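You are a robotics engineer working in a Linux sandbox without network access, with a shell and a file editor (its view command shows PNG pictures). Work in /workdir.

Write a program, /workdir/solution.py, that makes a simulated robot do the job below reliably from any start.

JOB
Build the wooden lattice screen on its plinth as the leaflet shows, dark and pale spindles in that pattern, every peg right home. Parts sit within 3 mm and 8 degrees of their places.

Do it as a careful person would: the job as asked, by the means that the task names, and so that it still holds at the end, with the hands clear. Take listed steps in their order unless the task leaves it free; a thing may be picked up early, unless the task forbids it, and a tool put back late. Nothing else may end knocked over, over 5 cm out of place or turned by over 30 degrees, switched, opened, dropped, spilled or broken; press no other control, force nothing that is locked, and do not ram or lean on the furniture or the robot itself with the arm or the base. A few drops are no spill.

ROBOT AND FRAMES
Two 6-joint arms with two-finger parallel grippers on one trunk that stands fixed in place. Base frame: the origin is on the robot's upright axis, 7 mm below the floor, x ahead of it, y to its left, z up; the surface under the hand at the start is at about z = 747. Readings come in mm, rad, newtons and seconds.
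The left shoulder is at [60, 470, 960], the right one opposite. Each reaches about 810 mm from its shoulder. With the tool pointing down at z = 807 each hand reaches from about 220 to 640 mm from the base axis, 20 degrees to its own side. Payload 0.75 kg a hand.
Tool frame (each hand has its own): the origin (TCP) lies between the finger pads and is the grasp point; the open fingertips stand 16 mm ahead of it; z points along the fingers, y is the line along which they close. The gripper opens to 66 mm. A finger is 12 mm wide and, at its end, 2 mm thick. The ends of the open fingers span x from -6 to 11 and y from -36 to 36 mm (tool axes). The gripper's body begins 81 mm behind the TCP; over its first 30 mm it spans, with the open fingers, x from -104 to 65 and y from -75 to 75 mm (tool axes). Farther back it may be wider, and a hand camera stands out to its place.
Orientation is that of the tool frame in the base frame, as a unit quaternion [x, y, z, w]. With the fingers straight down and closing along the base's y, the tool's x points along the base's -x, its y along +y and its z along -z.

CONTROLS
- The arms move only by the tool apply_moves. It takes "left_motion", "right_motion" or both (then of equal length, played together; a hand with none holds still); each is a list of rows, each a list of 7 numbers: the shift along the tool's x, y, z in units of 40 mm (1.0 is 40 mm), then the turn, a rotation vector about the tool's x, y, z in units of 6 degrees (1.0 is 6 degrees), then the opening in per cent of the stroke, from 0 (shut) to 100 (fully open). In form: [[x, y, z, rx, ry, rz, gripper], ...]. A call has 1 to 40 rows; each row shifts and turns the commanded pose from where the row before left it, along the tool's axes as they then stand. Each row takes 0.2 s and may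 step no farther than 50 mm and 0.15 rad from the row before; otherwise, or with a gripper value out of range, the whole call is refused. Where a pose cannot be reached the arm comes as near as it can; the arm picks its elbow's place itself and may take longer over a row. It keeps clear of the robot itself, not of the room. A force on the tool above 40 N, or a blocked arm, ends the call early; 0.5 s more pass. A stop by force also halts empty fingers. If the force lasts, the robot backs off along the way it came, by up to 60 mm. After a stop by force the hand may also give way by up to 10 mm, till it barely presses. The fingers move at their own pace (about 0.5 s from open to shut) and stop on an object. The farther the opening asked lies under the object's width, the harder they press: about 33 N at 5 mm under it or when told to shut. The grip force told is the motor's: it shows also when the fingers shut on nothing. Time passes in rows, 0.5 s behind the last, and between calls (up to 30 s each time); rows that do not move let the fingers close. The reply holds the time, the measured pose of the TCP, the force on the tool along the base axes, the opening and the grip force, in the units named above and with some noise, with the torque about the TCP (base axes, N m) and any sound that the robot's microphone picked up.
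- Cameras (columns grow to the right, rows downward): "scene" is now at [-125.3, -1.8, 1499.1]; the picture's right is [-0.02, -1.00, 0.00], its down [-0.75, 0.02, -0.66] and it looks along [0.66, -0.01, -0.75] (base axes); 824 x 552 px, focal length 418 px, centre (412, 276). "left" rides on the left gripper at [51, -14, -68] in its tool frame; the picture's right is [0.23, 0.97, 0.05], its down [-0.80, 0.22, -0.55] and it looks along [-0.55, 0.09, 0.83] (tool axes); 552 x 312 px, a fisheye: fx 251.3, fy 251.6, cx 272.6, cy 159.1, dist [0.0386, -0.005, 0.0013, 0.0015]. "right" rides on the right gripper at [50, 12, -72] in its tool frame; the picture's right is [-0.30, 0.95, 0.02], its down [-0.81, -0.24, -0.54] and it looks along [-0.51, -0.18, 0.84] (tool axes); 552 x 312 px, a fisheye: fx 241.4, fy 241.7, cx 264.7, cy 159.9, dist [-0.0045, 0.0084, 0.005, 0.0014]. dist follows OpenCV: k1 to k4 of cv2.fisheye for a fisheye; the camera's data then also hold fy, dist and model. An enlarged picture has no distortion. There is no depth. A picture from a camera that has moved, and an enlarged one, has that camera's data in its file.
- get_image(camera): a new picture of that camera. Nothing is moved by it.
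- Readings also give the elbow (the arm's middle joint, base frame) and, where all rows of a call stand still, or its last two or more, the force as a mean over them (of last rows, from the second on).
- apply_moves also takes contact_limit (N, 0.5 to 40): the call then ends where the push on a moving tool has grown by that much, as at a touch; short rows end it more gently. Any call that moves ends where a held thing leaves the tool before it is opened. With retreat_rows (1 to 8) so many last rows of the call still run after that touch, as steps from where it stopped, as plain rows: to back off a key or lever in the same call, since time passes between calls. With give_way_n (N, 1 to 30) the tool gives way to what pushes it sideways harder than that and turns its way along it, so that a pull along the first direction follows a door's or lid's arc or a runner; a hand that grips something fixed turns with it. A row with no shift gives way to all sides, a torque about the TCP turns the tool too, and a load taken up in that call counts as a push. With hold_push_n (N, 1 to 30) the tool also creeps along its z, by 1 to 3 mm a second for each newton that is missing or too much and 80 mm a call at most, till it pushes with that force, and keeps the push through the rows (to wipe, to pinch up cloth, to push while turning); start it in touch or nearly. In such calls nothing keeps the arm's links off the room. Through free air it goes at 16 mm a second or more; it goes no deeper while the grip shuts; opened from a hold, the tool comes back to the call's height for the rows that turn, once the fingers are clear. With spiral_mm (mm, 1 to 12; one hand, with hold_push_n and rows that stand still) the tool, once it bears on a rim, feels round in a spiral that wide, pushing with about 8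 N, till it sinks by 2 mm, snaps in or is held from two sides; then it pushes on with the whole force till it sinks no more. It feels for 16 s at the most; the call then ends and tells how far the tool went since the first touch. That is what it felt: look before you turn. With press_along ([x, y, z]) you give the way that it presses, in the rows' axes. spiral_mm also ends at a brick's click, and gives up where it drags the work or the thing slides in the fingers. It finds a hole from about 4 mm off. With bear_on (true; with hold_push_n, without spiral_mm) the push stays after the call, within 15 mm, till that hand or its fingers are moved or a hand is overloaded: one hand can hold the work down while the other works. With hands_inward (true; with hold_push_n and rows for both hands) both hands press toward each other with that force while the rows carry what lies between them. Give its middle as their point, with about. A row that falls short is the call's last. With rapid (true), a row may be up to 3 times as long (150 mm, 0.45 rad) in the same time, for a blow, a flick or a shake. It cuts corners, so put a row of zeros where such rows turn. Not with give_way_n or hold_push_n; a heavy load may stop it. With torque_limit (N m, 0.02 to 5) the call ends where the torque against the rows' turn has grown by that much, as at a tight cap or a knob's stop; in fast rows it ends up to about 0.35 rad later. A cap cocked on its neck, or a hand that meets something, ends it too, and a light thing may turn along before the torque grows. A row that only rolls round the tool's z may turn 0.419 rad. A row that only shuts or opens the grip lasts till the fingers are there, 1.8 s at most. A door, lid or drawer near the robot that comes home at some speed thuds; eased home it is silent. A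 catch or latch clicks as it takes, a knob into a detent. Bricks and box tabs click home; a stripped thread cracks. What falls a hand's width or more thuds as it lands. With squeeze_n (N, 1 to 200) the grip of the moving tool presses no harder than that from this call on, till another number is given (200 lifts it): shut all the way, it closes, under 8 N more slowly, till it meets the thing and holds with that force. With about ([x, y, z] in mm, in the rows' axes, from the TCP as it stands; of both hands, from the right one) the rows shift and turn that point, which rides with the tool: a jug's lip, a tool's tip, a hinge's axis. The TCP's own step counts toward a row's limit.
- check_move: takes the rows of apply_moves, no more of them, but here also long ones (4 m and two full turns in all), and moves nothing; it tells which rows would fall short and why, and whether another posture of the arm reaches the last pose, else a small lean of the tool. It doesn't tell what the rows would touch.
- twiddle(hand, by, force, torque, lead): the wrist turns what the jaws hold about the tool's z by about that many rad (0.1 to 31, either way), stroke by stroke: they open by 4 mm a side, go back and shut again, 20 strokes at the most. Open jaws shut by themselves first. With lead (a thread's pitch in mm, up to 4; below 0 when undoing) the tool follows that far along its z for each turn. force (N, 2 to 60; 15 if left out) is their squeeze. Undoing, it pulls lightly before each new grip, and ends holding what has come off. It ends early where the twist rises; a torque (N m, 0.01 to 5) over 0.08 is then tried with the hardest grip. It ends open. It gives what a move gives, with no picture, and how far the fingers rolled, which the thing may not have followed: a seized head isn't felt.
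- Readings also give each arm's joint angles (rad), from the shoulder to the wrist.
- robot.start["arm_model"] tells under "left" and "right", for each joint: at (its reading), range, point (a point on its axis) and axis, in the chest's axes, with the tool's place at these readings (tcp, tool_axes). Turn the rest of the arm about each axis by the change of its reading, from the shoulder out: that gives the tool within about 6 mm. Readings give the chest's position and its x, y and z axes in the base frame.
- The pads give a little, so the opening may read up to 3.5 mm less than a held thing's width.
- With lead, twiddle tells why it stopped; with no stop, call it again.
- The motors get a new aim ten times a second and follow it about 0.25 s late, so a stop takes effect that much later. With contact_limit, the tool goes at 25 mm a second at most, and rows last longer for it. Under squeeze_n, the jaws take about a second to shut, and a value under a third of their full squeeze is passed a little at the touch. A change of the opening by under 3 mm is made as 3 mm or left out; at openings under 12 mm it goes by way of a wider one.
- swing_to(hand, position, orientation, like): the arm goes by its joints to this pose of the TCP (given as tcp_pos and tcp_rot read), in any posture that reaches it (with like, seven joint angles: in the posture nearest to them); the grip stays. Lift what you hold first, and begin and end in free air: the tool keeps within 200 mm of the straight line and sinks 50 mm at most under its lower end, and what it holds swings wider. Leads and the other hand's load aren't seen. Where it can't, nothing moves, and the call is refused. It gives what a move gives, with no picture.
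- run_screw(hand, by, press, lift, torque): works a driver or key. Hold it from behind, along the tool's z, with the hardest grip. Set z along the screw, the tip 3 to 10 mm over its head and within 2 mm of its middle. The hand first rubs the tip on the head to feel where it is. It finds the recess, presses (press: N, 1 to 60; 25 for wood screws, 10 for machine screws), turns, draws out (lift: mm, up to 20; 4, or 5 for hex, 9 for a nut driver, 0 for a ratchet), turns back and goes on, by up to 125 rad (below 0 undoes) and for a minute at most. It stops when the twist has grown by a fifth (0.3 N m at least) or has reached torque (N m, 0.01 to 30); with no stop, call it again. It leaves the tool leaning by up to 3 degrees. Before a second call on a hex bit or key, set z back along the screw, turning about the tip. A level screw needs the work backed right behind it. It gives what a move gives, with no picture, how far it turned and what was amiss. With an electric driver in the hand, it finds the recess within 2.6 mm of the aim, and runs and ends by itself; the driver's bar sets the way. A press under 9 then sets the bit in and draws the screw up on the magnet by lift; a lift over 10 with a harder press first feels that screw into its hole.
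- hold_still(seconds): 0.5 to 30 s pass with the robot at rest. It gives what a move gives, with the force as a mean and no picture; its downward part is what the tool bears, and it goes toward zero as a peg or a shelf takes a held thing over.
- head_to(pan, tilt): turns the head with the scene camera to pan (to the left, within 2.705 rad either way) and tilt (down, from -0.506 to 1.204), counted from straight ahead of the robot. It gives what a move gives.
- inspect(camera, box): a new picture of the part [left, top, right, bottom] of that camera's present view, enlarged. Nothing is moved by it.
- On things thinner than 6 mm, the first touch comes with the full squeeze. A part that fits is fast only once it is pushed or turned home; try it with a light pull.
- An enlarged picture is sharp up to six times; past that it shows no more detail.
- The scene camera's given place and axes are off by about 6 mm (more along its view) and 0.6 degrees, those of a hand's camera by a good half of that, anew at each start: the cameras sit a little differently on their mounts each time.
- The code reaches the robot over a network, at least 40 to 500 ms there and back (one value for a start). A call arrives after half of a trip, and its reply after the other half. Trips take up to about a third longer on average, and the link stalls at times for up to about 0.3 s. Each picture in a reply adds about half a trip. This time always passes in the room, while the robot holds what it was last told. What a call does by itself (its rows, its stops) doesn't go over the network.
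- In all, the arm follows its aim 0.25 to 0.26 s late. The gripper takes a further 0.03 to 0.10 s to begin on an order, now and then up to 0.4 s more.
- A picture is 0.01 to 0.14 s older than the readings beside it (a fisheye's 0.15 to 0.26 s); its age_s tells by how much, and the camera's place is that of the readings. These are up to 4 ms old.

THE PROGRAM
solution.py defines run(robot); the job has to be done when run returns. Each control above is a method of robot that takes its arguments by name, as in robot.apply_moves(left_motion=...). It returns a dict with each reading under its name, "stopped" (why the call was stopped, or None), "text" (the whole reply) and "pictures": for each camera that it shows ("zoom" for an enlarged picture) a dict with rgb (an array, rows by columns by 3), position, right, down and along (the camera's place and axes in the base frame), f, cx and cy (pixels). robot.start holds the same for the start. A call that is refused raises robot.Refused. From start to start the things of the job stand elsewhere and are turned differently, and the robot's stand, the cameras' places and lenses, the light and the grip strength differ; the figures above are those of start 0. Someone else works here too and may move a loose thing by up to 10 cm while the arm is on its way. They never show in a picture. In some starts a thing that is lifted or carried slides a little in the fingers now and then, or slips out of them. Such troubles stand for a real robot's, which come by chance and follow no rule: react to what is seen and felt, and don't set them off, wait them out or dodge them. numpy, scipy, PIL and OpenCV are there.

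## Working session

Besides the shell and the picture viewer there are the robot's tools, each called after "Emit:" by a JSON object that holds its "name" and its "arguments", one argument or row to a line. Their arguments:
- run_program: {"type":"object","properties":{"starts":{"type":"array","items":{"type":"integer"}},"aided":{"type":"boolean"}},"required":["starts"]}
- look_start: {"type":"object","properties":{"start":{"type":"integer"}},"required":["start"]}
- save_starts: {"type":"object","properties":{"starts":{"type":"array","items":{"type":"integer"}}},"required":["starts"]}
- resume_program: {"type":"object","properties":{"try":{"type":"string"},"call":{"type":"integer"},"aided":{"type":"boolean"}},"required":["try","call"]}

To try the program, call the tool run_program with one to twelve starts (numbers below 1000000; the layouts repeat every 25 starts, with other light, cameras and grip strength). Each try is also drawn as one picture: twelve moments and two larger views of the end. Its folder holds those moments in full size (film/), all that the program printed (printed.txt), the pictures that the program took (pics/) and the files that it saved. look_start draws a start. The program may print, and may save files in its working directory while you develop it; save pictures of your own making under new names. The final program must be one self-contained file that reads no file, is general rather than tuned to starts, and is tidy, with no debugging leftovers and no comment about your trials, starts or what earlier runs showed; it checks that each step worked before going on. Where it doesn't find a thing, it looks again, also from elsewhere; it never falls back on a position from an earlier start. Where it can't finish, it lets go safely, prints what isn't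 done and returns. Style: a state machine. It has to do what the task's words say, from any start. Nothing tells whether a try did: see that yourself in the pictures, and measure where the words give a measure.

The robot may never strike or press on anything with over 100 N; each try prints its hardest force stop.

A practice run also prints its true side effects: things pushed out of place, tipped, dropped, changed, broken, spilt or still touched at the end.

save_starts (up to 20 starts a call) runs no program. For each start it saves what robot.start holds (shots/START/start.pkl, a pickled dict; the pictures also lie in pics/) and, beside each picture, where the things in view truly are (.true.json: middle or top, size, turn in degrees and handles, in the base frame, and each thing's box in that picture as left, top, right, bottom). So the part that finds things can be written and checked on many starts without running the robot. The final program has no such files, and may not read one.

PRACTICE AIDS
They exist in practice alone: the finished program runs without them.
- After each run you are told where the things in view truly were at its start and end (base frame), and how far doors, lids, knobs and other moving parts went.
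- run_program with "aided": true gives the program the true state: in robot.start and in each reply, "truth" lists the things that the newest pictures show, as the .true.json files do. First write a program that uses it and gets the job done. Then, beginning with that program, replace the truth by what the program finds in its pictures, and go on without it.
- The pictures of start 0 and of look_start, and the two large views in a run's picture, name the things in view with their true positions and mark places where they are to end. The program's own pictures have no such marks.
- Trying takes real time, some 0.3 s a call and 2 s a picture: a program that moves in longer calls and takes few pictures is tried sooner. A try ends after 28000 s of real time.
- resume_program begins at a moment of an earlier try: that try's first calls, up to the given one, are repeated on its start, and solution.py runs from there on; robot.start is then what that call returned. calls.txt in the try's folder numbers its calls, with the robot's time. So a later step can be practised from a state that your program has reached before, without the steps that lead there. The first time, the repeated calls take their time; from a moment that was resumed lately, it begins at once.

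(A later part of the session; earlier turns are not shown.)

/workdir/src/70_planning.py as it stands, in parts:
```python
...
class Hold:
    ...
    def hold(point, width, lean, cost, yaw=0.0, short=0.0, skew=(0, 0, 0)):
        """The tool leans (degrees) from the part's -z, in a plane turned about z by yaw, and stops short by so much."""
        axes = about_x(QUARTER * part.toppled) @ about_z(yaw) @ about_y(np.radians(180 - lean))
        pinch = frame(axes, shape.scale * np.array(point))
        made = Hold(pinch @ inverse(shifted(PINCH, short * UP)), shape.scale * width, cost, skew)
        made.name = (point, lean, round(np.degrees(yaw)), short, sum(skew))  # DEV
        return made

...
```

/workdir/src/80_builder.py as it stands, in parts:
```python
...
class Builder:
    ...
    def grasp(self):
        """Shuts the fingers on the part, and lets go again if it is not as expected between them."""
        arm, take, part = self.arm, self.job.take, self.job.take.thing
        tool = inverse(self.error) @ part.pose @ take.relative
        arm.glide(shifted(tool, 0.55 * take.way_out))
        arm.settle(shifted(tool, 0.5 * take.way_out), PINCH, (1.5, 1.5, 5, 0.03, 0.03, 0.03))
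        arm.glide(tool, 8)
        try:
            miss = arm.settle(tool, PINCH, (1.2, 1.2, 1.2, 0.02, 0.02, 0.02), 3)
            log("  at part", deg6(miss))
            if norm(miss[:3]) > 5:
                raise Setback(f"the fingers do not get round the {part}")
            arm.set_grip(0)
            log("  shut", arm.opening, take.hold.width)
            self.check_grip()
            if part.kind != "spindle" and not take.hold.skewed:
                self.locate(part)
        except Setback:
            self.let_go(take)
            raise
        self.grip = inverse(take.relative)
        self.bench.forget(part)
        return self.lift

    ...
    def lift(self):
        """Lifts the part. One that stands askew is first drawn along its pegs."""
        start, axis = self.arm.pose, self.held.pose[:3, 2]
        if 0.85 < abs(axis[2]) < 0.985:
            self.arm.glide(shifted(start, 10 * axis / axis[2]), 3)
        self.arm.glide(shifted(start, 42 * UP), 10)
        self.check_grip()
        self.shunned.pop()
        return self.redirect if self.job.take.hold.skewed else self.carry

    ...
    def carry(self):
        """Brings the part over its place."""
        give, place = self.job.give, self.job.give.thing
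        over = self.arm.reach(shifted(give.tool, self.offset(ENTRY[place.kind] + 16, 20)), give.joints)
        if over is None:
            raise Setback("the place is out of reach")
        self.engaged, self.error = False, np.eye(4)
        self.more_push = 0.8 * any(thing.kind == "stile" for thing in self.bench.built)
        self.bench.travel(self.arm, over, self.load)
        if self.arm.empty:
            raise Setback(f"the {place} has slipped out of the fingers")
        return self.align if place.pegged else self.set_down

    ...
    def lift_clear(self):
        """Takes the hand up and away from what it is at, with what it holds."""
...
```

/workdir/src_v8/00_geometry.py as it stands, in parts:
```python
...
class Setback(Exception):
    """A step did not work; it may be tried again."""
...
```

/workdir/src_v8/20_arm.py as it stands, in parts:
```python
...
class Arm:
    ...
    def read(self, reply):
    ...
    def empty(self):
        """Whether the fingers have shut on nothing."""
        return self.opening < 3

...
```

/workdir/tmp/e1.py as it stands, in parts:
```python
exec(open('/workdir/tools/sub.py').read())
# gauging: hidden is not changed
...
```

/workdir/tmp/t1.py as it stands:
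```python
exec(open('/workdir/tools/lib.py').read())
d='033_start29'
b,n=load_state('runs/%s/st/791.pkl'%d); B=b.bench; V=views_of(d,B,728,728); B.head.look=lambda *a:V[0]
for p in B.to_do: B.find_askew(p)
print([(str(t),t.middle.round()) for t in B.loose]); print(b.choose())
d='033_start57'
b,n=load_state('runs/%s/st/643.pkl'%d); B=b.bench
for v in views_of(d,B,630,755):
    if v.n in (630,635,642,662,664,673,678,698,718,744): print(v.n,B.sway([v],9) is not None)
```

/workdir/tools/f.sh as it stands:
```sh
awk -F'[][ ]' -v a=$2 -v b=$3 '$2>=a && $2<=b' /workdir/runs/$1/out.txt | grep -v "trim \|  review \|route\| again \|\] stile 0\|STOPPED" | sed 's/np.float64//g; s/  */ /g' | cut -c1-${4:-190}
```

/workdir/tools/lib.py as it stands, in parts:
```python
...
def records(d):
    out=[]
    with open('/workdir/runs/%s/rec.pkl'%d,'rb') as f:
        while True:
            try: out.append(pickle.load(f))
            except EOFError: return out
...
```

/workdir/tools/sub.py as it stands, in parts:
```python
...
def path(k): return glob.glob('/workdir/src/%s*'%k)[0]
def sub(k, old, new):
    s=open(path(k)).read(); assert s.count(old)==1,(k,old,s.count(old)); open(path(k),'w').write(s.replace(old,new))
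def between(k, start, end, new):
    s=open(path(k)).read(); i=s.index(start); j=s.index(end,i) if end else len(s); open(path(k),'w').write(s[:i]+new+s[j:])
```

View /workdir/tmp/a.png

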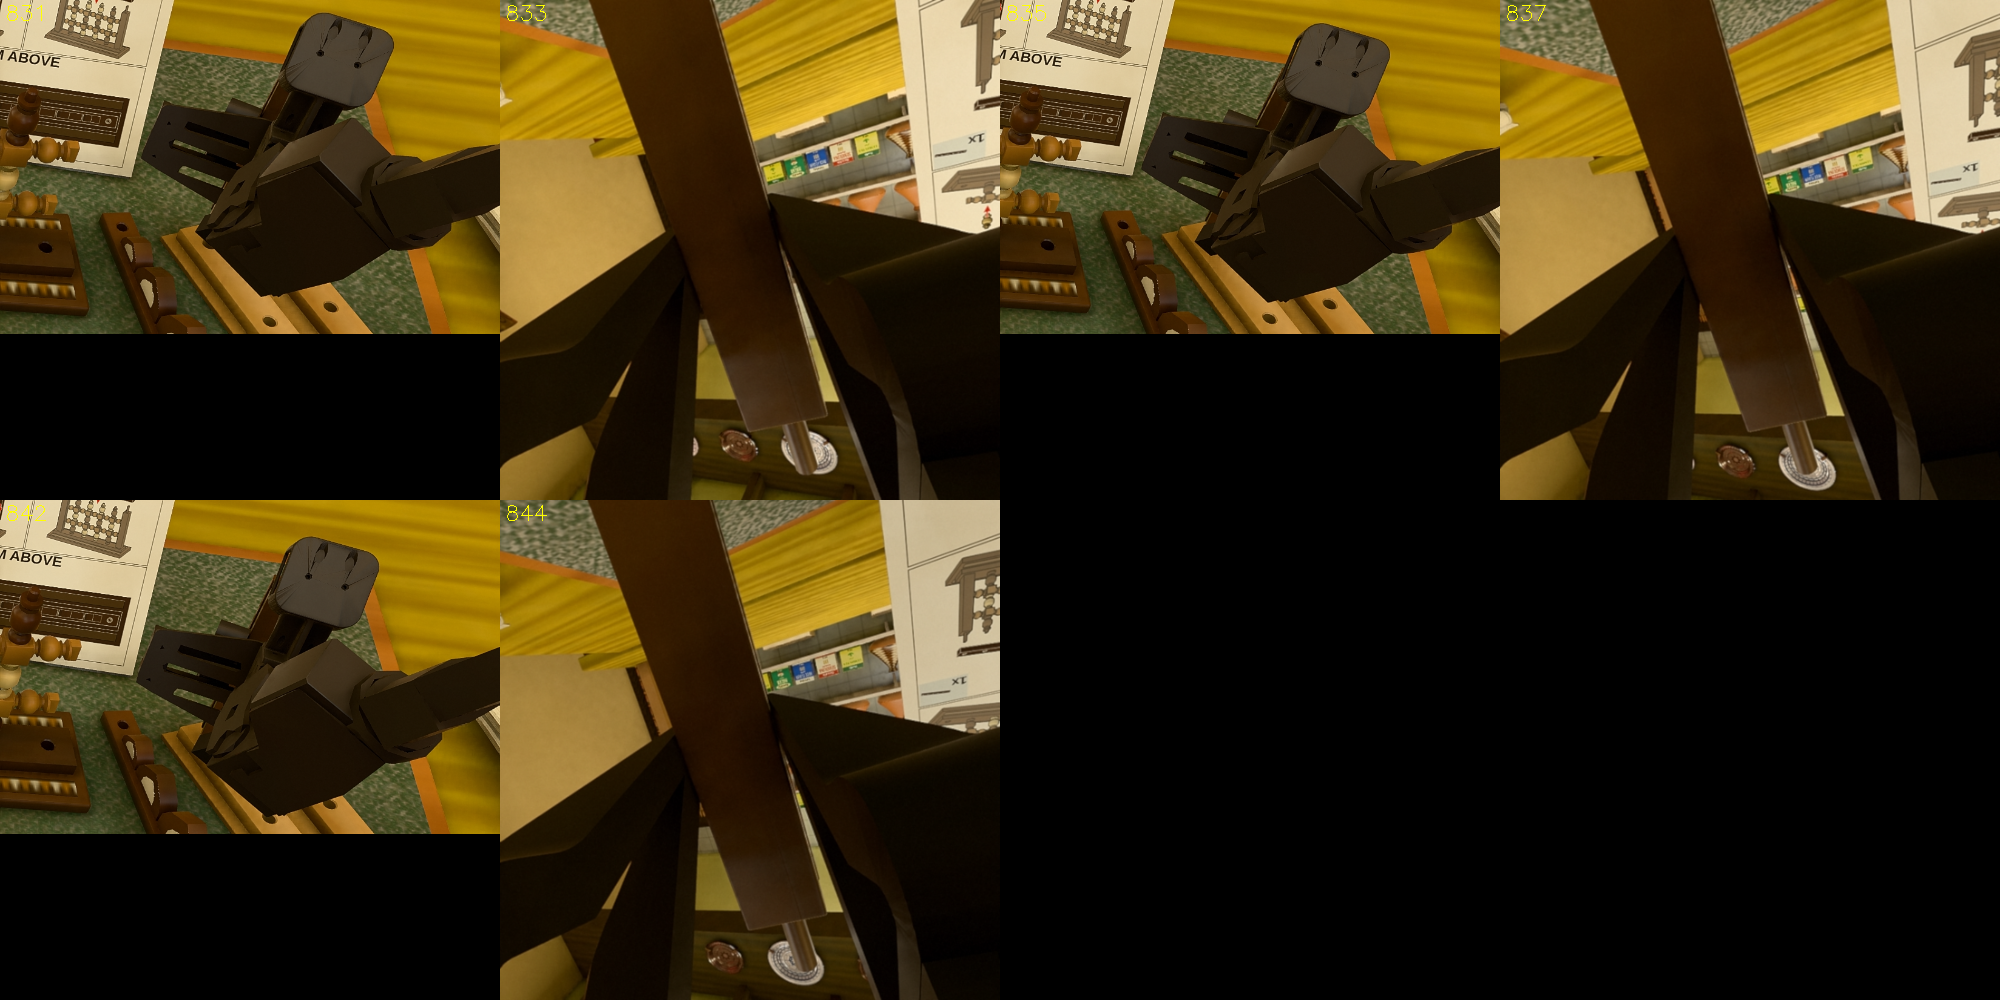

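```bash
cd /workdir && cat src/62_finding.py
```

```text
# ---------------------------------------------------------------- finding the parts

QUARTER = np.pi / 2
FACES = {"plinth": [[(0, 0)]], "rack": [[(0, 0), (0, 2)]], "bar": [[(0, 0), (1, 0)]], "rail": [[(0, 0), (1, 0)]],
         "crest": [[(0, 0)], [(1, 0)], [(1, 2)]], "stile": [list(itertools.product(range(4), (0, 2)))]}
SURE = {"plinth": 0.62, "rack": 0.54, "bar": 0.66, "rail": 0.7, "crest": 0.54, "stile": 0.56, "spindle": 0.55}
# The rolls from which parts still tip back upright.
TIPPING = {"bar": 0.66, "rail": 0.7, "crest": 0.58}
# A stile may be turned in from either side, by the whole turn or else by a share of it.
TURN_SHARES = (-1.0, 1.0, -0.68, 0.68)
CORNERS = np.array(list(itertools.product((-1, 1), repeat=3)))


class Thing:
    """A thing, where it was last seen. A gripper that works at it keeps a margin more from its neighbours."""

    pegged, margin = False, 0.0

    def __init__(self, kind, shape, pose, tone=None):
        self.kind, self.shape, self.pose, self.tone = kind, shape, pose, tone

    def __str__(self):
        return f"{self.tone} {self.kind}" if self.tone else self.kind

    @property
    def skin(self):
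        return carry(self.pose, self.shape.skin)

    @property
    def size(self):
        return norm(np.ptp(self.shape.skin, axis=0))

    @property
    def middle(self):
        return carry(self.pose, (self.shape.skin.min(0) + self.shape.skin.max(0)) / 2)

    @property
    def roll(self):
        """How far a bar, the rail or the crest is rolled onto its side."""
        return np.arcsin(min(abs(self.pose[2, 1]), 1)) if self.kind in TIPPING else 0.0

    @property
    def toppled(self):
        return self.roll > 0.85

    @property
    def lead_ins(self):
        """The poses by way of which it may be brought here or taken away."""
        return [shifted(self.pose, 42 * UP)]


class Place(Thing):
    """A part as it is to sit on a base: the plinth, a rack or the mat."""

    def __init__(self, kind, shape, tone, base, seat):
        self.kind, self.shape, self.tone, self.base, self.seat = kind, shape, tone, base, seat
        self.pegged = not isinstance(base, Mat)
        self.margin = 5.0 * (self.pegged and base.kind == "plinth")
        self.tongued = kind == "stile" and self.margin > 0
        self.risk = 3.5 if kind in ("spindle", "stile") and seat[2, 2] < 0.5 else 2.0
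        self.filled = False

    @property
    def pose(self):
        return self.base.pose @ self.seat

    @property
    def lead_ins(self):
        if self.tongued:
            return [self.pose @ frame(about_z(0.5 * share), (-11, -10 * share, 18)) for share in TURN_SHARES]
        return super().lead_ins


def slab(pose, middle, half):
    shape = Shape(1.0)
    shape.add_box(middle, half)
    return Thing("fixture", shape, pose)


def solids_of(things, margin=0.0):
    return np.vstack([np.zeros((0, 6, 4)), *(box_planes(t.pose, t.shape.boxes, margin) for t in things)])


def peaks(score, count, radius):
    """The cells of the highest peaks of a map."""
    tops = np.argwhere(score == cv2.dilate(score, np.ones((2 * radius + 1,) * 2)))
    return tops[np.argsort(-score[tuple(tops.T)])[:count]]


def resting(shape, axes):
    """The pose of a shape that is turned so and rests on the level z = 0, its middle over the origin."""
    points = shape.skin @ axes.T
    return frame(axes, -np.r_[(points.min(0) + points.max(0))[:2] / 2, points[:, 2].min()])


class Plan:
    """The scene camera's views drawn on the level of the mat: their edges, and where wood hides the felt."""

    UNTOLD = 0.5

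    def __init__(self, mat, views):
        self.chart = Chart(mat.pose, -mat.HALF - 100, mat.HALF + [-20, 100], 3.0)
        self.views, self.eye = views, local(mat.pose, views[0].eye)
        drawn = [Chart(mat.pose, self.chart.low, mat.HALF + [-17, 103], 1.5).draw(view, blur(view.rgb, 1)) for view in views]
        count, (rows, columns) = sum(seen for _, seen in drawn), self.chart.shape
        rgb = sum(np.float32(rgb) * seen[..., None] for rgb, seen in drawn) / np.maximum(count, 1)[..., None]
        seen = cv2.erode(np.uint8(count > 0), np.ones((9, 9)))[::2, ::2]
        self.edges = np.float32([blur(cv2.dilate(clear * seen, np.ones((3, 3))), 0.7) for clear in Edges(rgb).clear])[:, :rows, :columns] / 255
        logs, seen = log_colour(cv2.pyrDown(rgb))[:rows, :columns], seen[:rows, :columns]
        felt = felt_colour(logs[seen > 0])
        cells = np.argwhere(cv2.erode(np.uint8(like_felt(logs, felt)), np.ones((3, 3))))
        on_mat = cv2.fillConvexPoly(np.zeros(self.chart.shape), cv2.convexHull(np.int32(cells[:, ::-1])), 1)
        self.wood = np.float32(np.where(seen * on_mat > 0, np.clip((logs - felt) @ [5, -5, 0] - 0.6, 0, 1), self.UNTOLD))

    def cells(self, points, eye):
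        """How many cells from the origin an eye sees points on the level."""
        return (eye[:2] + (points[..., :2] - eye[:2]) * eye[2] / (eye[2] - points[..., 2:])) / self.chart.cell

    def silhouette(self, size, origin, eye, shape, pose):
        image = np.zeros(size, np.float32)
        corners = self.cells(carry(pose, shape.boxes[:, None, :3] + shape.boxes[:, None, 3:] * CORNERS), eye)
        for box in np.int32(16 * (origin + corners))[..., ::-1]:
            cv2.fillConvexPoly(image, cv2.convexHull(box), 1, shift=4)
        return image

    def guesses(self, shape, rest, known, count):
        """The poses in which a resting shape would best explain what the known things do not."""
        best, yaws = np.full(self.chart.shape, -1, np.float32), np.zeros(self.chart.shape)
        explained = np.zeros(self.chart.shape, np.float32)
        for thing in known:
            explained += self.silhouette(self.chart.shape, -self.chart.low / self.chart.cell, self.eye, thing.shape,
                                         inverse(self.chart.pose) @ thing.pose)
        wood = np.pad(np.where(explained > 0, 0.3, self.wood), 63, constant_values=self.UNTOLD)
        edges = np.pad(self.edges * (explained == 0), ((0, 0), (63, 63), (63, 63)))
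        for band in np.array_split(np.arange(self.chart.shape[1]), 4):
            eye = self.eye - [-100, self.chart.low[1] + band.mean() * self.chart.cell, 0]
            for yaw in np.radians(np.arange(0, 180, 3)):
                pose = frame(about_z(yaw)) @ rest
                inner = self.silhouette((127, 127), 63, eye, shape, pose)
                rim = cv2.dilate(inner, np.ones((5, 5))) - inner
                score = 0.4 * cv2.matchTemplate(wood[:, band[0]:band[-1] + 127], inner / inner.sum() - 0.6 * rim / rim.sum(), cv2.TM_CCORR)
                points, tangents = shape.outline(local(pose, eye))
                cells = self.cells(carry(pose, points), eye)
                ways = self.cells(carry(pose, points + tangents), eye) - cells
                bins = np.round(-heading(ways.T) * BINS / np.pi).astype(int) % BINS
                weights = np.float32((np.bincount(bins)[bins] + 10) ** -0.5)
                for k, (i, j), weight in zip(bins, np.round(cells + [63, 63 + band[0]]).astype(int), weights / weights.sum()):
                    score += weight * edges[k, i:i + len(score), j:j + len(band)]
                yaws[:, band] = np.where(score > best[:, band], yaw, yaws[:, band])
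                best[:, band] = np.maximum(score, best[:, band])
        self.best = best  # DEV
        return [frame(self.chart.pose[:3, :3] @ about_z(yaws[tuple(cell)]), self.chart.points(cell))
                for cell in peaks(best, count, 5)]


def overlaps(thing, others):
    return len(others) > 0 and (gaps(thing.skin, solids_of(others)).min(0) < 1).mean() > 0.25


def best_fit(fits):
    return max(fits, key=lambda fit: fit.quality)


def best_first(finds, known):
    """Yields things in the order of their quality, but for those that lie where another one does."""
    known = list(known)
    for quality, thing in sorted(finds, key=lambda find: -find[0]):
        thing.quality = quality  # DEV
        if not overlaps(thing, known):
            known.append(thing)
            yield thing


def propped(thing, solids):
    """The move that raises the ends of a long thing from the mat till it rests on some solids."""
    ends, lifts, shares = carry(thing.pose, ends_of(thing.shape)), np.arange(0, 64, 2.0), np.linspace(0, 1, 30)
    keel = np.linspace(*ends, 30) * [1, 1, 0] + thing.skin[:, 2].min() * UP
    inside = gaps((keel[:, None] + lifts[:, None] * UP).reshape(-1, 3), solids).min(0, initial=1) < 0
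    needed = (inside.reshape(30, -1) * lifts).max(1)
    first, last = min((pair for pair in itertools.product(lifts, repeat=2)
                       if (pair[0] + (pair[1] - pair[0]) * shares >= needed).all()), key=sum)
    tilt = np.cross(ends[1] - ends[0], UP) * (last - first) / norm(ends[1] - ends[0]) ** 2
    return frame(turn(tilt), thing.middle + (first + last) / 2 * UP) @ frame(position=-thing.middle)


def fit_lying(kind, shape, about, rests, spread, plan, views, solids):
    """Fits a long thing, resting in one of some ways in a frame, first to the plan's views and then to all.

    Returns a list that holds its quality and the thing, if it is there.
    """
    fit = best_fit(Fit(shape, about @ rest, spread, plan.views, solids, about) for rest in rests)
    if kind in ("bar", "rail") and fit.quality > 0.45:
        starts = (fit.pose @ frame(position=(x * shape.scale, 0, 0)) for x in (-52, 0, 52))
        fit = best_fit(Fit(shape, start, np.minimum(spread, 1), plan.views, solids, about) for start in starts)
    QS.append((kind, fit.quality, fit.share, fit.pose[:3, 3]))  # DEV
    if fit.quality < SURE[kind] - 0.12 or fit.share < 0.45:
        return []
    again = Fit(shape, fit.pose, np.r_[2, 2, np.maximum(spread[2:5], (3, 2, 0.7)), 0.4, spread[6:]], views, solids, about)
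    QS.append((kind + "2", again.quality, again.share, again.pose[:3, 3] - fit.pose[:3, 3]))  # DEV
    quality = max(fit.quality - 0.01 * spread[3], again.quality)
    return [(quality, Thing(kind, shape, again.pose))] if quality > SURE[kind] else []


def find_lying(kind, shape, plan, views, known):
    """Yields the long things of a kind that lie on whichever face: first those on the level, then those on other things."""
    level, solids, guesses = about_y(QUARTER * (kind == "stile")), solids_of(known), []
    for faces in FACES[kind]:
        rests = [resting(shape, about_z(QUARTER * yaw) @ about_x(QUARTER * roll) @ level) for roll, yaw in faces]
        guesses += [(guess, rests) for guess in plan.guesses(shape, rests[0], known, 14)]
    known = list(known)
    for spread in ((7, 3, 1, 0, 0, 1.5, 0.03 * (kind == "plinth")), (7, 4, 3, 6, 1.5, 1.5)):
        finds = []
        for about, rests in guesses:
            if spread[3]:
                about = propped(Thing(kind, shape, about @ rests[0]), solids) @ about
            if not overlaps(Thing(kind, shape, about @ rests[0]), known):
                finds += fit_lying(kind, shape, about, rests, spread, plan, views, solids)
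        for thing in best_first(finds, known):
            known.append(thing)
            yield thing


def grooved(shape, pose, views, solids):
    """How clearly the views show a groove down a stile's face and a notch in its top, on the side of its x."""
    across = (-8.5, -3, -1, 1, 3, 8.5)
    side = shape.scale * np.array([[(12.2, y, z) for y in across] for z in np.linspace(30, 155, 16)])
    top = shape.scale * np.array([[(x, y, 160.2) for y in across] for x in np.linspace(6.5, 10.5, 6)])
    solids, total = np.vstack([solids, box_planes(pose, shape.boxes[-1:], 0.3)]), 0.0
    for view, (face, normal) in itertools.product(views, ((side, pose[:3, 0]), (top, pose[:3, 2]))):
        points = carry(pose, face).reshape(-1, 3)
        pixels = np.float32(view.project(points)).reshape(-1, 6, 2)
        seen = view.inside(pixels) & ~hidden(points, view.eye, np.vstack([view.solids, solids])).reshape(-1, 6)
        rows = seen[:, ::5].any(1) & (seen[:, 1:5].sum(1) > 1)
        if unit(view.eye - points.mean(0)) @ normal > 0.15 and rows.sum() > 2:
            tones = cv2.remap(view.edges.tones, pixels, None, cv2.INTER_LINEAR)
            steps = np.where(seen[:, None, ::5], norm(tones[:, 1:5, None] - tones[:, None, ::5]), 1).min(2) * seen[:, 1:5]
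            total += rows.mean() * (min(np.median(steps.max(1)[rows]), 0.7) - 0.35)
    return total


def groove_turn(stile, views, solids, trust=0.0):
    """The quarter turns by which a stile's pose has its groove on the wrong side, as a frame."""
    turns = [frame(about_z(QUARTER * k)) for k in range(4)]
    return turns[np.argmax([grooved(stile.shape, stile.pose @ turns[k], views, solids) + trust * (k == 0) for k in range(4)])]


def poll(mat, views, images, heights):
    """The mean of images, one for each view, at the points over the mat. Returns it by height, and its chart."""
    chart = Chart(mat.pose, -mat.HALF - 30, mat.HALF + [-60, 30], 3.0)
    votes, voters = np.zeros((2, len(heights), *chart.shape), np.float32)
    for view, image in zip(views, images):
        coarse = np.stack(np.meshgrid(*(np.arange(4, n, 8) for n in view.size)), -1)
        free = ~hidden(view.eye + 300 * view.rays(coarse.reshape(-1, 2)), view.eye, view.solids)
        free = cv2.resize(np.float32(free.reshape(coarse.shape[:2])), tuple(map(int, view.size)))
        image = cv2.merge([np.float32(image) * free, free])
        for k, height in enumerate(heights):
            drawn = chart.draw(view, image, height)[0]
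            votes[k] += drawn[..., 0]
            voters[k] += drawn[..., 1]
    return (votes + 0.15) / (voters + 0.6), chart


def find_standing_stiles(shape, mat, views, known):
    """Yields the stiles that stand upright: where all views show dark wood at all heights."""
    known = list(known)
    dark = [(view.edges.tones[..., 0] < np.log(125)) & (view.edges.tones[..., 1] > 0.33) for view in views]
    votes, chart = poll(mat, views, dark, shape.scale * np.linspace(25, 170, 8))
    votes = blur(votes.mean(0), 2)
    for cell in peaks(votes, 8, 8):
        foot = chart.points(cell * 1.0, 17.5 * shape.scale)
        if votes[tuple(cell)] < 0.45 or overlaps(Thing("stile", shape, frame(None, foot)), known):
            continue
        fit = best_fit(Fit(shape, frame(about_z(yaw), foot), (4, 4, 3, 0.7, 0.7, 12), views, solids_of(known))
                       for yaw in np.radians([0, 120, 240]))
        start = fit.pose @ groove_turn(Thing("stile", shape, fit.pose), views, solids_of(known))
        fit = Fit(shape, start, (1, 1, 1, 0.3, 0.3, 3), views, solids_of(known))
        log("stile", votes[tuple(cell)], fit.quality)
        if fit.quality > SURE["stile"]:
            known.append(Thing("stile", shape, fit.pose))
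            yield known[-1]


def roundness(view, radius, z):
    """For every other pixel, how well the edges round it outline a ball at about a height."""
    pixels = np.stack(np.meshgrid(*(np.arange(0, n, 2) for n in view.size)), -1)
    rays = view.rays(pixels)
    middles = view.eye + rays * (z - view.eye[2]) / np.minimum(rays[..., 2:], -0.2)
    right = unit(np.cross(view.pose[:3, 1], rays))
    spans = [np.float32(view.project(middles + radius * way) - pixels) for way in (right, np.cross(rays, right))]
    total = np.zeros(pixels.shape[:2], np.float32)
    for angle in np.arange(16, dtype=np.float32) * np.pi / 8:
        c, s = np.cos(angle), np.sin(angle)
        rim = np.float32(pixels) + c * spans[0] + s * spans[1]
        total += view.edges.near(rim[..., 0], rim[..., 1], np.array([c, s]), 6)
    return cv2.resize(total / (16 * 255), tuple(map(int, view.size)))


def belly_guesses(shape, mat, views, known, count):
    """The points over the mat at which most views show a ball the size of a spindle's belly."""
    heights = np.arange(10, 52, 4.0)
    votes, chart = poll(mat, views, [roundness(view, 10.8 * shape.scale, mat.z + 27) for view in views], heights)
    points = np.array([chart.points(cell * 1.0, heights[votes[:, cell[0], cell[1]].argmax()])
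                       for cell in peaks(votes.max(0), 8 * count, 2)])
    return points[gaps(points, solids_of(known)).min(0) > 6][:count]


def spindles_near(shape, point, views, axes, shifts):
    """Of some directions and some shifts from a point, the poses of a spindle that best suit the views."""
    score = np.zeros((len(axes), len(shifts)))
    for view in views:
        if view.inside(view.project(point), 10) and not hidden(point[None], view.eye, view.solids)[0]:
            sight = unit(view.eye - point)
            z = axes * np.where(axes @ sight < 0, -1, 1)[:, None]
            y = unit(np.cross(z, sight))
            outlines = shape.aspects[np.round(np.degrees(np.arccos(z @ sight)) / 10).astype(int)]
            points, tangents = (outlines[..., k:k + 3] @ np.stack([np.cross(y, z), y, z], 1) for k in (0, 3))
            pixels = view.project(point + points)
            normals = (view.project(point + points + 0.1 * tangents) - pixels)[..., ::-1] * [1, -1]
            moves = np.float32(view.project(point + shifts) - view.project(point))
            u, v = (np.float32(pixels[..., k, None]) + moves[:, k] for k in (0, 1))
            score += view.edges.near(u, v, normals, 4).mean(1) / 255
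            core = point + axes[:, None] * shape.scale * np.array([0, -24, -17, 17, 24])[:, None]
            tones = cv2.remap(view.edges.tones, np.float32(view.project(core)), None, cv2.INTER_LINEAR)
            score -= 0.25 * np.minimum(norm(tones[:, 1:] - tones[:, :1]), 0.8).mean(1, keepdims=True)
    for _ in range(min(len(axes), 3)):
        axis, shift = np.unravel_index(score.argmax(), score.shape)
        yield frame(about_z(heading(axes[axis])) @ about_y(np.arccos(axes[axis, 2])), point + shifts[shift])
        score[np.abs(axes @ axes[axis]) > 0.85] = -np.inf


def tone_of(pose, views):
    """Whether the spindle at a pose is dark or pale, as against the felt in the same views."""
    shades = []
    for view in views:
        pixel, felt = view.project(pose[:3, 3]), felt_colour(log_colour(view.rgb[::6, ::6]).reshape(-1, 3))
        if felt is not None and view.inside(pixel, 6) and not hidden(pose[None, :3, 3], view.eye, view.solids)[0]:
            shades.append(np.median(log_colour(cv2.getRectSubPix(view.rgb, (11, 11), tuple(pixel)))[..., 1]) - felt[1])
    TS.append(np.median(shades))  # DEV
    return "pale" if shades and np.median(shades) > 0.04 else "dark"
TS = []  # DEV


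def find_spindles(shape, mat, views, known):
    """Yields the spindles that stand in the racks, then those that stand, lean or lie about, the doubtful ones last."""
    known, doubtful = list(known), []
    for hole in [hole for rack in known if rack.kind == "rack" for hole in carry(rack.pose, rack.shape.holes[:, :3])]:
        fit = Fit(shape, frame(None, hole + 20 * shape.scale * UP), (1, 1, 1, 2, 2, 0), views, solids_of(known, -0.2))
        found = Thing("spindle", shape, fit.pose, tone_of(fit.pose, views))
        found.quality = fit.quality; QS.append(("seated", fit.quality, fit.share, fit.pose[:3, 3]))  # DEV
        if fit.quality > SURE["spindle"] and fit.share > 0.3 and not overlaps(found, known):
            known.append(found)
            yield found
    dice = np.random.default_rng(0)
    rises, turns = 1 - np.arange(300) / 300, 2.4 * np.arange(300)
    axes = np.c_[np.sqrt(1 - rises[:, None] ** 2) * np.c_[np.cos(turns), np.sin(turns)], rises]
    searches = [(UP[None], np.c_[1.3 * dice.normal(size=(600, 2)), np.linspace(-19, 5, 600)]),
                (axes, dice.normal(size=(30, 3)) * [1.1, 1.1, 1.8])]
    for point in belly_guesses(shape, mat, views, known, 100):
        if gaps(point[None], solids_of(known)).min() > 4:
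            fit = best_fit(Fit(shape, pose, (1.5, 1.5, 1.5, 6, 6, 0), views, solids_of(known))
                           for search in searches for pose in spindles_near(shape, point, views, *search))
            found = Thing("spindle", shape, fit.pose, tone_of(fit.pose, views))
            found.quality = fit.quality; QS.append(("spindle", fit.quality, fit.share, fit.pose[:3, 3]))  # DEV
            if fit.quality > SURE["spindle"] and not overlaps(found, known):
                known.append(found)
                yield found
            elif fit.quality > SURE["spindle"] - 0.04:
                doubtful.append((fit.quality, found))
    yield from best_first(doubtful, known)
QS = []  # DEV
```

```bash
cd /workdir && cat > tmp/t.py <<'E'
exec(open('/workdir/tools/lib.py').read())
import collections
for p in sorted(glob.glob('/workdir/runs/03[045]_*')):
    d=os.path.basename(p); c=collections.Counter()
    for n,name,kw,r in records(d):
        if isinstance(r,dict):
            for s in('left','right'):
                o=r.get(s+'_opening')
                if o is not None and o<9: c[round(o,1)]+=1
    if c: print(d,dict(c))
E
python3 tmp/t.py; sh tools/f.sh 035_start48 570 830 150 | grep -E "SEARCH|missing|JOB"; grep missing runs/035_start48/out.txt | head -3
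```

```text
030_start25 {0.0: 16}
030_start30 {0.0: 3}
030_start37 {0.0: 3}
034_start36 {0.0: 4}
034_start39 {0.0: 4}
034_start40 {0.0: 2}
034_start41 {6.7: 24, 6.9: 2}
034_start44 {0.0: 2}
035_start49 {3.4: 5, 3.1: 65}
035_start70 {0.0: 2}
[576 761s] SEARCH 0 pale spindle
[618 825s] missing {'spindle': 1}
[618 825s] SEARCH 1 pale spindle
[663 938s] missing {'spindle': 1}
[663 938s] SEARCH 2 pale spindle
[701 1007s] missing {'spindle': 1}
[701 1007s] SEARCH 3 pale spindle
[743 1102s] missing {}
[743 1102s] JOB 13 stile right cost 1.6 ((0, 0, 142), -36, 0, 0.0, 0) from [ 453.66 -300.06 852.39] to [288.69 95.92 760.63] VIA [0.11 0.31 1.8 0.71 1
[773 1160s] JOB 13 pale spindle right cost 4.1 ((0, 0, 0), 60, 0, 4, 0) from [ 475.75 -295.74 776.11] to [447.63 63.59 910.16] [0.15 0.61 1.75 0.69 0.
[808 1206s] SEARCH 0 dark spindle
[92 124s] missing {'spindle': 1}
[274 379s] missing {}
[618 825s] missing {'spindle': 1}
```

```bash
cd /workdir && grep -E " again |SEARCH|missing" runs/035_start48/out.txt | sed -n '20,100p' | grep -E "spindle|SEARCH" | cut -c1-100; sh tools/f.sh 035_start48 800 960 150 | grep -E "SEARCH|missing|JOB"; sh tools/f.sh 035_start22 200 262 170 | grep -v trimmed; cat exp/t1.py
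```

```text
[616 825s]   again spindle dark 0.56 1.0
[616 825s]   again spindle pale 0.41 1.0
[618 825s] missing {'spindle': 1}
[618 825s] SEARCH 1 pale spindle
[661 938s]   again spindle dark 0.57 1.0
[663 938s] missing {'spindle': 1}
[663 938s] SEARCH 2 pale spindle
[699 1007s]   again spindle dark 0.59 1.0
[701 1007s] missing {'spindle': 1}
[701 1007s] SEARCH 3 pale spindle
[741 1102s]   again spindle dark 0.57 1.0
[808 1206s] SEARCH 0 dark spindle
[847 1268s]   again spindle dark 0.56 1.0
[808 1206s] SEARCH 0 dark spindle
[847 1268s] missing {}
[847 1268s] JOB 14 rail left cost 4.6 ((-60, 0, 11), 22, 0, 0.0, 0) from [409.88 269.55 757.58] to [568.73 85.77 757.68] VIA [ 0.36 0.84 1.3 0.18 1.35
[876 1322s] JOB 14 dark spindle left cost 6.1 ((0, 0, 0), 70, 0, 0, 0) from [417.39 293.08 758.82] to [423.43 109.24 910.16] [ 0.49 0.81 1.41 -0.07 1.
[918 1380s] JOB 15 stile left cost 0.8 ((0, 0, 142), 0, 0, 0.0, 0) from [306.67 306.36 852.72] to [401.06 155.11 858.94] [ 0.59 -0.09 2.17 -0. 1.05 -2
[201 309s] missing {}
[201 309s] RESULT bar 1 [((0.01), array([275.49, -33.18, 759.9 ])), ((0.0), array([ 380.84, -197.07, 759.96]))]
[201 309s] JOB crest right 5.122031767692431 ((0, 0, 35), 0, 0, 0.0, 0) [ 445.93 -244.14 774.94] [369.91 -24.15 777.58] 0.98 27.318227639597904
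[206 322s] refit [(270, 0.68), (348, 0.77)] [-0.05 0.05 0.15 0.08 0.04 -0.02] err [1.06 0.24 0.07]
[208 325s] at part [ 0.08 -0.27 -0.67 0.13 -0.27 0.13]
[209 326s] shut 12.4 13.318227639597904
[212 327s] refit [(224, 0.6), (222, 0.76)] [ 0.78 -0.05 -0.61 0.17 -0.27 0.09] err [-0. -0. 0.]
[220 337s] held [(0.66)] [ 0.11 -0.66 -0.91 -0.34 -0.07 0.06]
[222 340s] brought [0. 0. 5.] now [-0.34 0.08 4.75 -0.73 0.05 5.29] out [0.57 0.82]
[223 342s] brought [-0. -0. -1.] now [-1.27 -1.5 -1.77 -0.23 -1.45 -2.24] out [0.57 0.82]
[257 392s] askew pale spindle 0.36 0.95 [ 2.88 -1.88 5.12 -9.64 12.07 1.84]
[258 392s] askew pale spindle 0.35 0.96 [ 1.85 -0.11 3.48 -8.2 19.14 -0.97]
[259 392s] askew dark spindle 0.35 0.96 [ 1.65 2.52 4.7 -5.76 -13.77 1.72]
[260 392s] askew dark spindle 0.34 0.96 [ 2.12 1.65 4.09 -6.65 -7.68 2.58]
[260 392s] missing {}
[260 392s] RESULT crest 0 [((1.44), array([352.6 , -26.63, 760.51]))]
[260 392s] RESULT no plan crest
[260 392s] RESULT no topple plan rail
[260 392s] real 731 s, cpu 94 s
# topple bar, rail, crest on purpose, then let the program right them
def topple_stops(b, part):
    old=dict(TIPPING); TIPPING.update(bar=0.92,rail=1.0,crest=0.98)
    fake=Thing(part.kind,part.shape,part.pose@frame(about_x(QUARTER)))
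    stops=[s for arm in b.bench.arms for s in open_places(fake,b.bench.mat,[arm],[t for t in b.bench.things if t is not part],2)]
    TIPPING.update(old); return stops
def do(b,job):
    b.job=job; b.arm=job.take.arm; b.tries=0
    log('JOB',job.take.thing,job.take.arm.side,job.cost,job.take.hold.name,job.take.thing.middle,job.give.thing.middle,job.give.thing.roll,job.give.opening)
    s=b.approach
    while s.__name__!='choose':
        checkpoint(b,s)
        try: s=s()
        except Setback as e: log('SETBACK',s.__name__,e); s=b.recover
def run(robot):
    b=Builder(robot); STOP_AT[0]=lambda b,n:n=='choose'
    try: b.run()
    except SystemExit: pass
    STOP_AT[0]=None
    for kind in ('bar','crest','rail'):
        parts=[t for t in b.bench.loose if t.kind==kind]
        job=next(filter(None,(b.plan([p],topple_stops(b,p)) for p in parts)),None)
        if job is None: log('RESULT no topple plan',kind); continue
        do(b,job)
        for k in range(3):
            parts=[t for t in b.bench.loose if t.kind==kind]; log('RESULT',kind,k,[(round(p.roll,2),p.middle) for p in parts])
            part=next((p for p in parts if p.toppled),None)
            if part is None or k==2: break
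            job=b.plan([part],[])
            if job is None: log('RESULT no plan',kind); checkpoint(b,b.choose); break
            do(b,job)
_topple=run
def run(robot):
    if int(os.getcwd().split('start')[-1])<24: _topple(robot)
    else: Builder(robot).run()
```

```bash
cd /workdir && for s in 46 48 54 56 59 60 64 70; do echo "== $s"; grep -E "turned|AGAIN" runs/035_start$s/out.txt | sed 's/np.float64//g; s/  */ /g' | cut -c1-120 | head -12; done
```

```text
== 46
[657 870s] turned: depths [1.39 1.79] pushed [-0.04 -0.12]
[659 872s] turned: depths [3.41 3.88] pushed [ 0.06 -0.01]
[719 943s] turned: depths [1.36 1.73] pushed [-0.05 -0.13]
[721 945s] turned: depths [2.06 2.48] pushed [-0.06 -0.14]
== 48
[957 1425s] turned: depths [1.45 1.78] pushed [0.07 0.04]
[959 1426s] turned: depths [2.23 2.9 ] pushed [-0. -0.]
[1059 1547s] turned: depths [1.82 1.91] pushed [ 0.03 -0.06]
[1061 1549s] turned: depths [4.24 4.65] pushed [ 0.06 -0.02]
== 54
[712 1136s] turned: depths [ 1.16 -0.2 ] pushed [0.53 2.14]
[713 1141s] AGAIN 1
[732 1169s] turned: depths [0.77 1.19] pushed [ 0.11 -0.15]
[734 1172s] turned: depths [2.72 3.18] pushed [ 0.06 -0.17]
[794 1252s] turned: depths [1.06 1.18] pushed [0.22 0.36]
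[796 1254s] turned: depths [3.21 2.75] pushed [0.14 0.63]
== 56
[749 1049s] turned: depths [2.07 2.37] pushed [-0.02 0.01]
[751 1051s] turned: depths [3.39 3.54] pushed [-0.01 0.02]
[813 1127s] turned: depths [1.16 1.72] pushed [-0. -0.05]
[815 1129s] turned: depths [2.5 2.73] pushed [-0.06 -0. ]
== 59
[748 1217s] turned: depths [2.3 2.49] pushed [-0.06 -0.11]
[750 1220s] turned: depths [4.61 4.87] pushed [-0.04 -0.1 ]
[805 1296s] turned: depths [0.96 1.13] pushed [ 0. -0.02]
[807 1298s] turned: depths [2.17 2.47] pushed [ 0. -0.06]
== 60
[726 941s] turned: depths [ 1.26 -0.24] pushed [0.73 2.39]
[727 946s] AGAIN 1
[753 972s] turned: depths [3.16 3.17] pushed [0.22 0.29]
[755 974s] turned: depths [4.12 4.09] pushed [0.2 0.28]
[815 1040s] turned: depths [1.24 1.44] pushed [0.1 0.22]
[817 1042s] turned: depths [3.43 3.44] pushed [0.06 0.16]
== 64
[666 859s] turned: depths [2.25 2.26] pushed [0.05 0.1 ]
[668 861s] turned: depths [4.17 4.27] pushed [0.05 0.1 ]
[731 934s] turned: depths [0.89 1.17] pushed [0.07 0.11]
[733 936s] turned: depths [3.99 4.22] pushed [0.07 0.13]
== 70
[764 1248s] turned: depths [1.51 1.78] pushed [0.09 0.13]
[766 1250s] turned: depths [3.11 3.38] pushed [0.13 0.12]
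[845 1375s] AGAIN 1
[862 1395s] AGAIN 2
[878 1414s] AGAIN 3
[894 1433s] AGAIN 4
[912 1454s] AGAIN 5
[928 1472s] AGAIN 6
[966 1538s] AGAIN 8
[1002 1592s] AGAIN 10
[1045 1654s] AGAIN 12
[1123 1767s] turned: depths [1.06 1.25] pushed [-0.07 0.07]
```

```bash
cd /workdir && cat tools/sub.py && cat > tmp/e.py <<'E'
exec(open('/workdir/tools/sub.py').read())
sub('20','return self.opening < 3','return self.opening < 1')
sub('80','''        """Lifts the part. One that stands askew is first drawn along its pegs."""''','''        """Lifts the part. One that stands askew is first drawn along its pegs, and one that slides is planned for anew."""''')
between('80','''        self.check_grip()
        self.shunned.pop()''','''    @property
    def held(self):''','''        self.check_load()
        self.shunned.pop()
        if self.grips_by(self.job.take.hold):
            return self.redirect if self.job.take.hold.skewed else self.carry
        self.lift_clear()
        return self.redirect

    def grips_by(self, hold):
        """Whether the fingers are as far apart as a hold has them."""
        return -6 < self.arm.opening - hold.width < 3 and not self.arm.empty

    def check_grip(self):
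        if not self.grips_by(self.job.give.hold):
            raise Setback(f"the {self.place} does not sit in the fingers")

    def check_load(self):
        if self.arm.empty:
            raise Setback(f"the {self.place} has slipped out of the fingers")

''')
sub('80','''        if self.arm.empty:
            raise Setback(f"the {place} has slipped out of the fingers")
        return self.align''','''        self.check_load()
        return self.align''')
E
python3 tmp/e.py; sed -n '/def lift(self)/,/def load/p' src/80_builder.py
```

```text
import glob
def path(k): return glob.glob('/workdir/src/%s*'%k)[0]
def sub(k, old, new):
    s=open(path(k)).read(); assert s.count(old)==1,(k,old,s.count(old)); open(path(k),'w').write(s.replace(old,new))
def between(k, start, end, new):
    s=open(path(k)).read(); i=s.index(start); j=s.index(end,i) if end else len(s); open(path(k),'w').write(s[:i]+new+s[j:])
    def lift(self):
        """Lifts the part. One that stands askew is first drawn along its pegs, and one that slides is planned for anew."""
        start, axis = self.arm.pose, self.held.pose[:3, 2]
        if 0.85 < abs(axis[2]) < 0.985:
            self.arm.glide(shifted(start, 10 * axis / axis[2]), 3)
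        self.arm.glide(shifted(start, 42 * UP), 10)
        self.check_load()
        self.shunned.pop()
        if self.grips_by(self.job.take.hold):
            return self.redirect if self.job.take.hold.skewed else self.carry
        self.lift_clear()
        return self.redirect

    def grips_by(self, hold):
        """Whether the fingers are as far apart as a hold has them."""
        return -6 < self.arm.opening - hold.width < 3 and not self.arm.empty

    def check_grip(self):
        if not self.grips_by(self.job.give.hold):
            raise Setback(f"the {self.place} does not sit in the fingers")

    def check_load(self):
        if self.arm.empty:
            raise Setback(f"the {self.place} has slipped out of the fingers")

    @property
    def held(self):
        """The part in the fingers, in the arm's reckoning."""
        part = self.job.take.thing
        return Thing(part.kind, part.shape, self.arm.pose @ self.grip, part.tone)

    @property
    def load(self):
```

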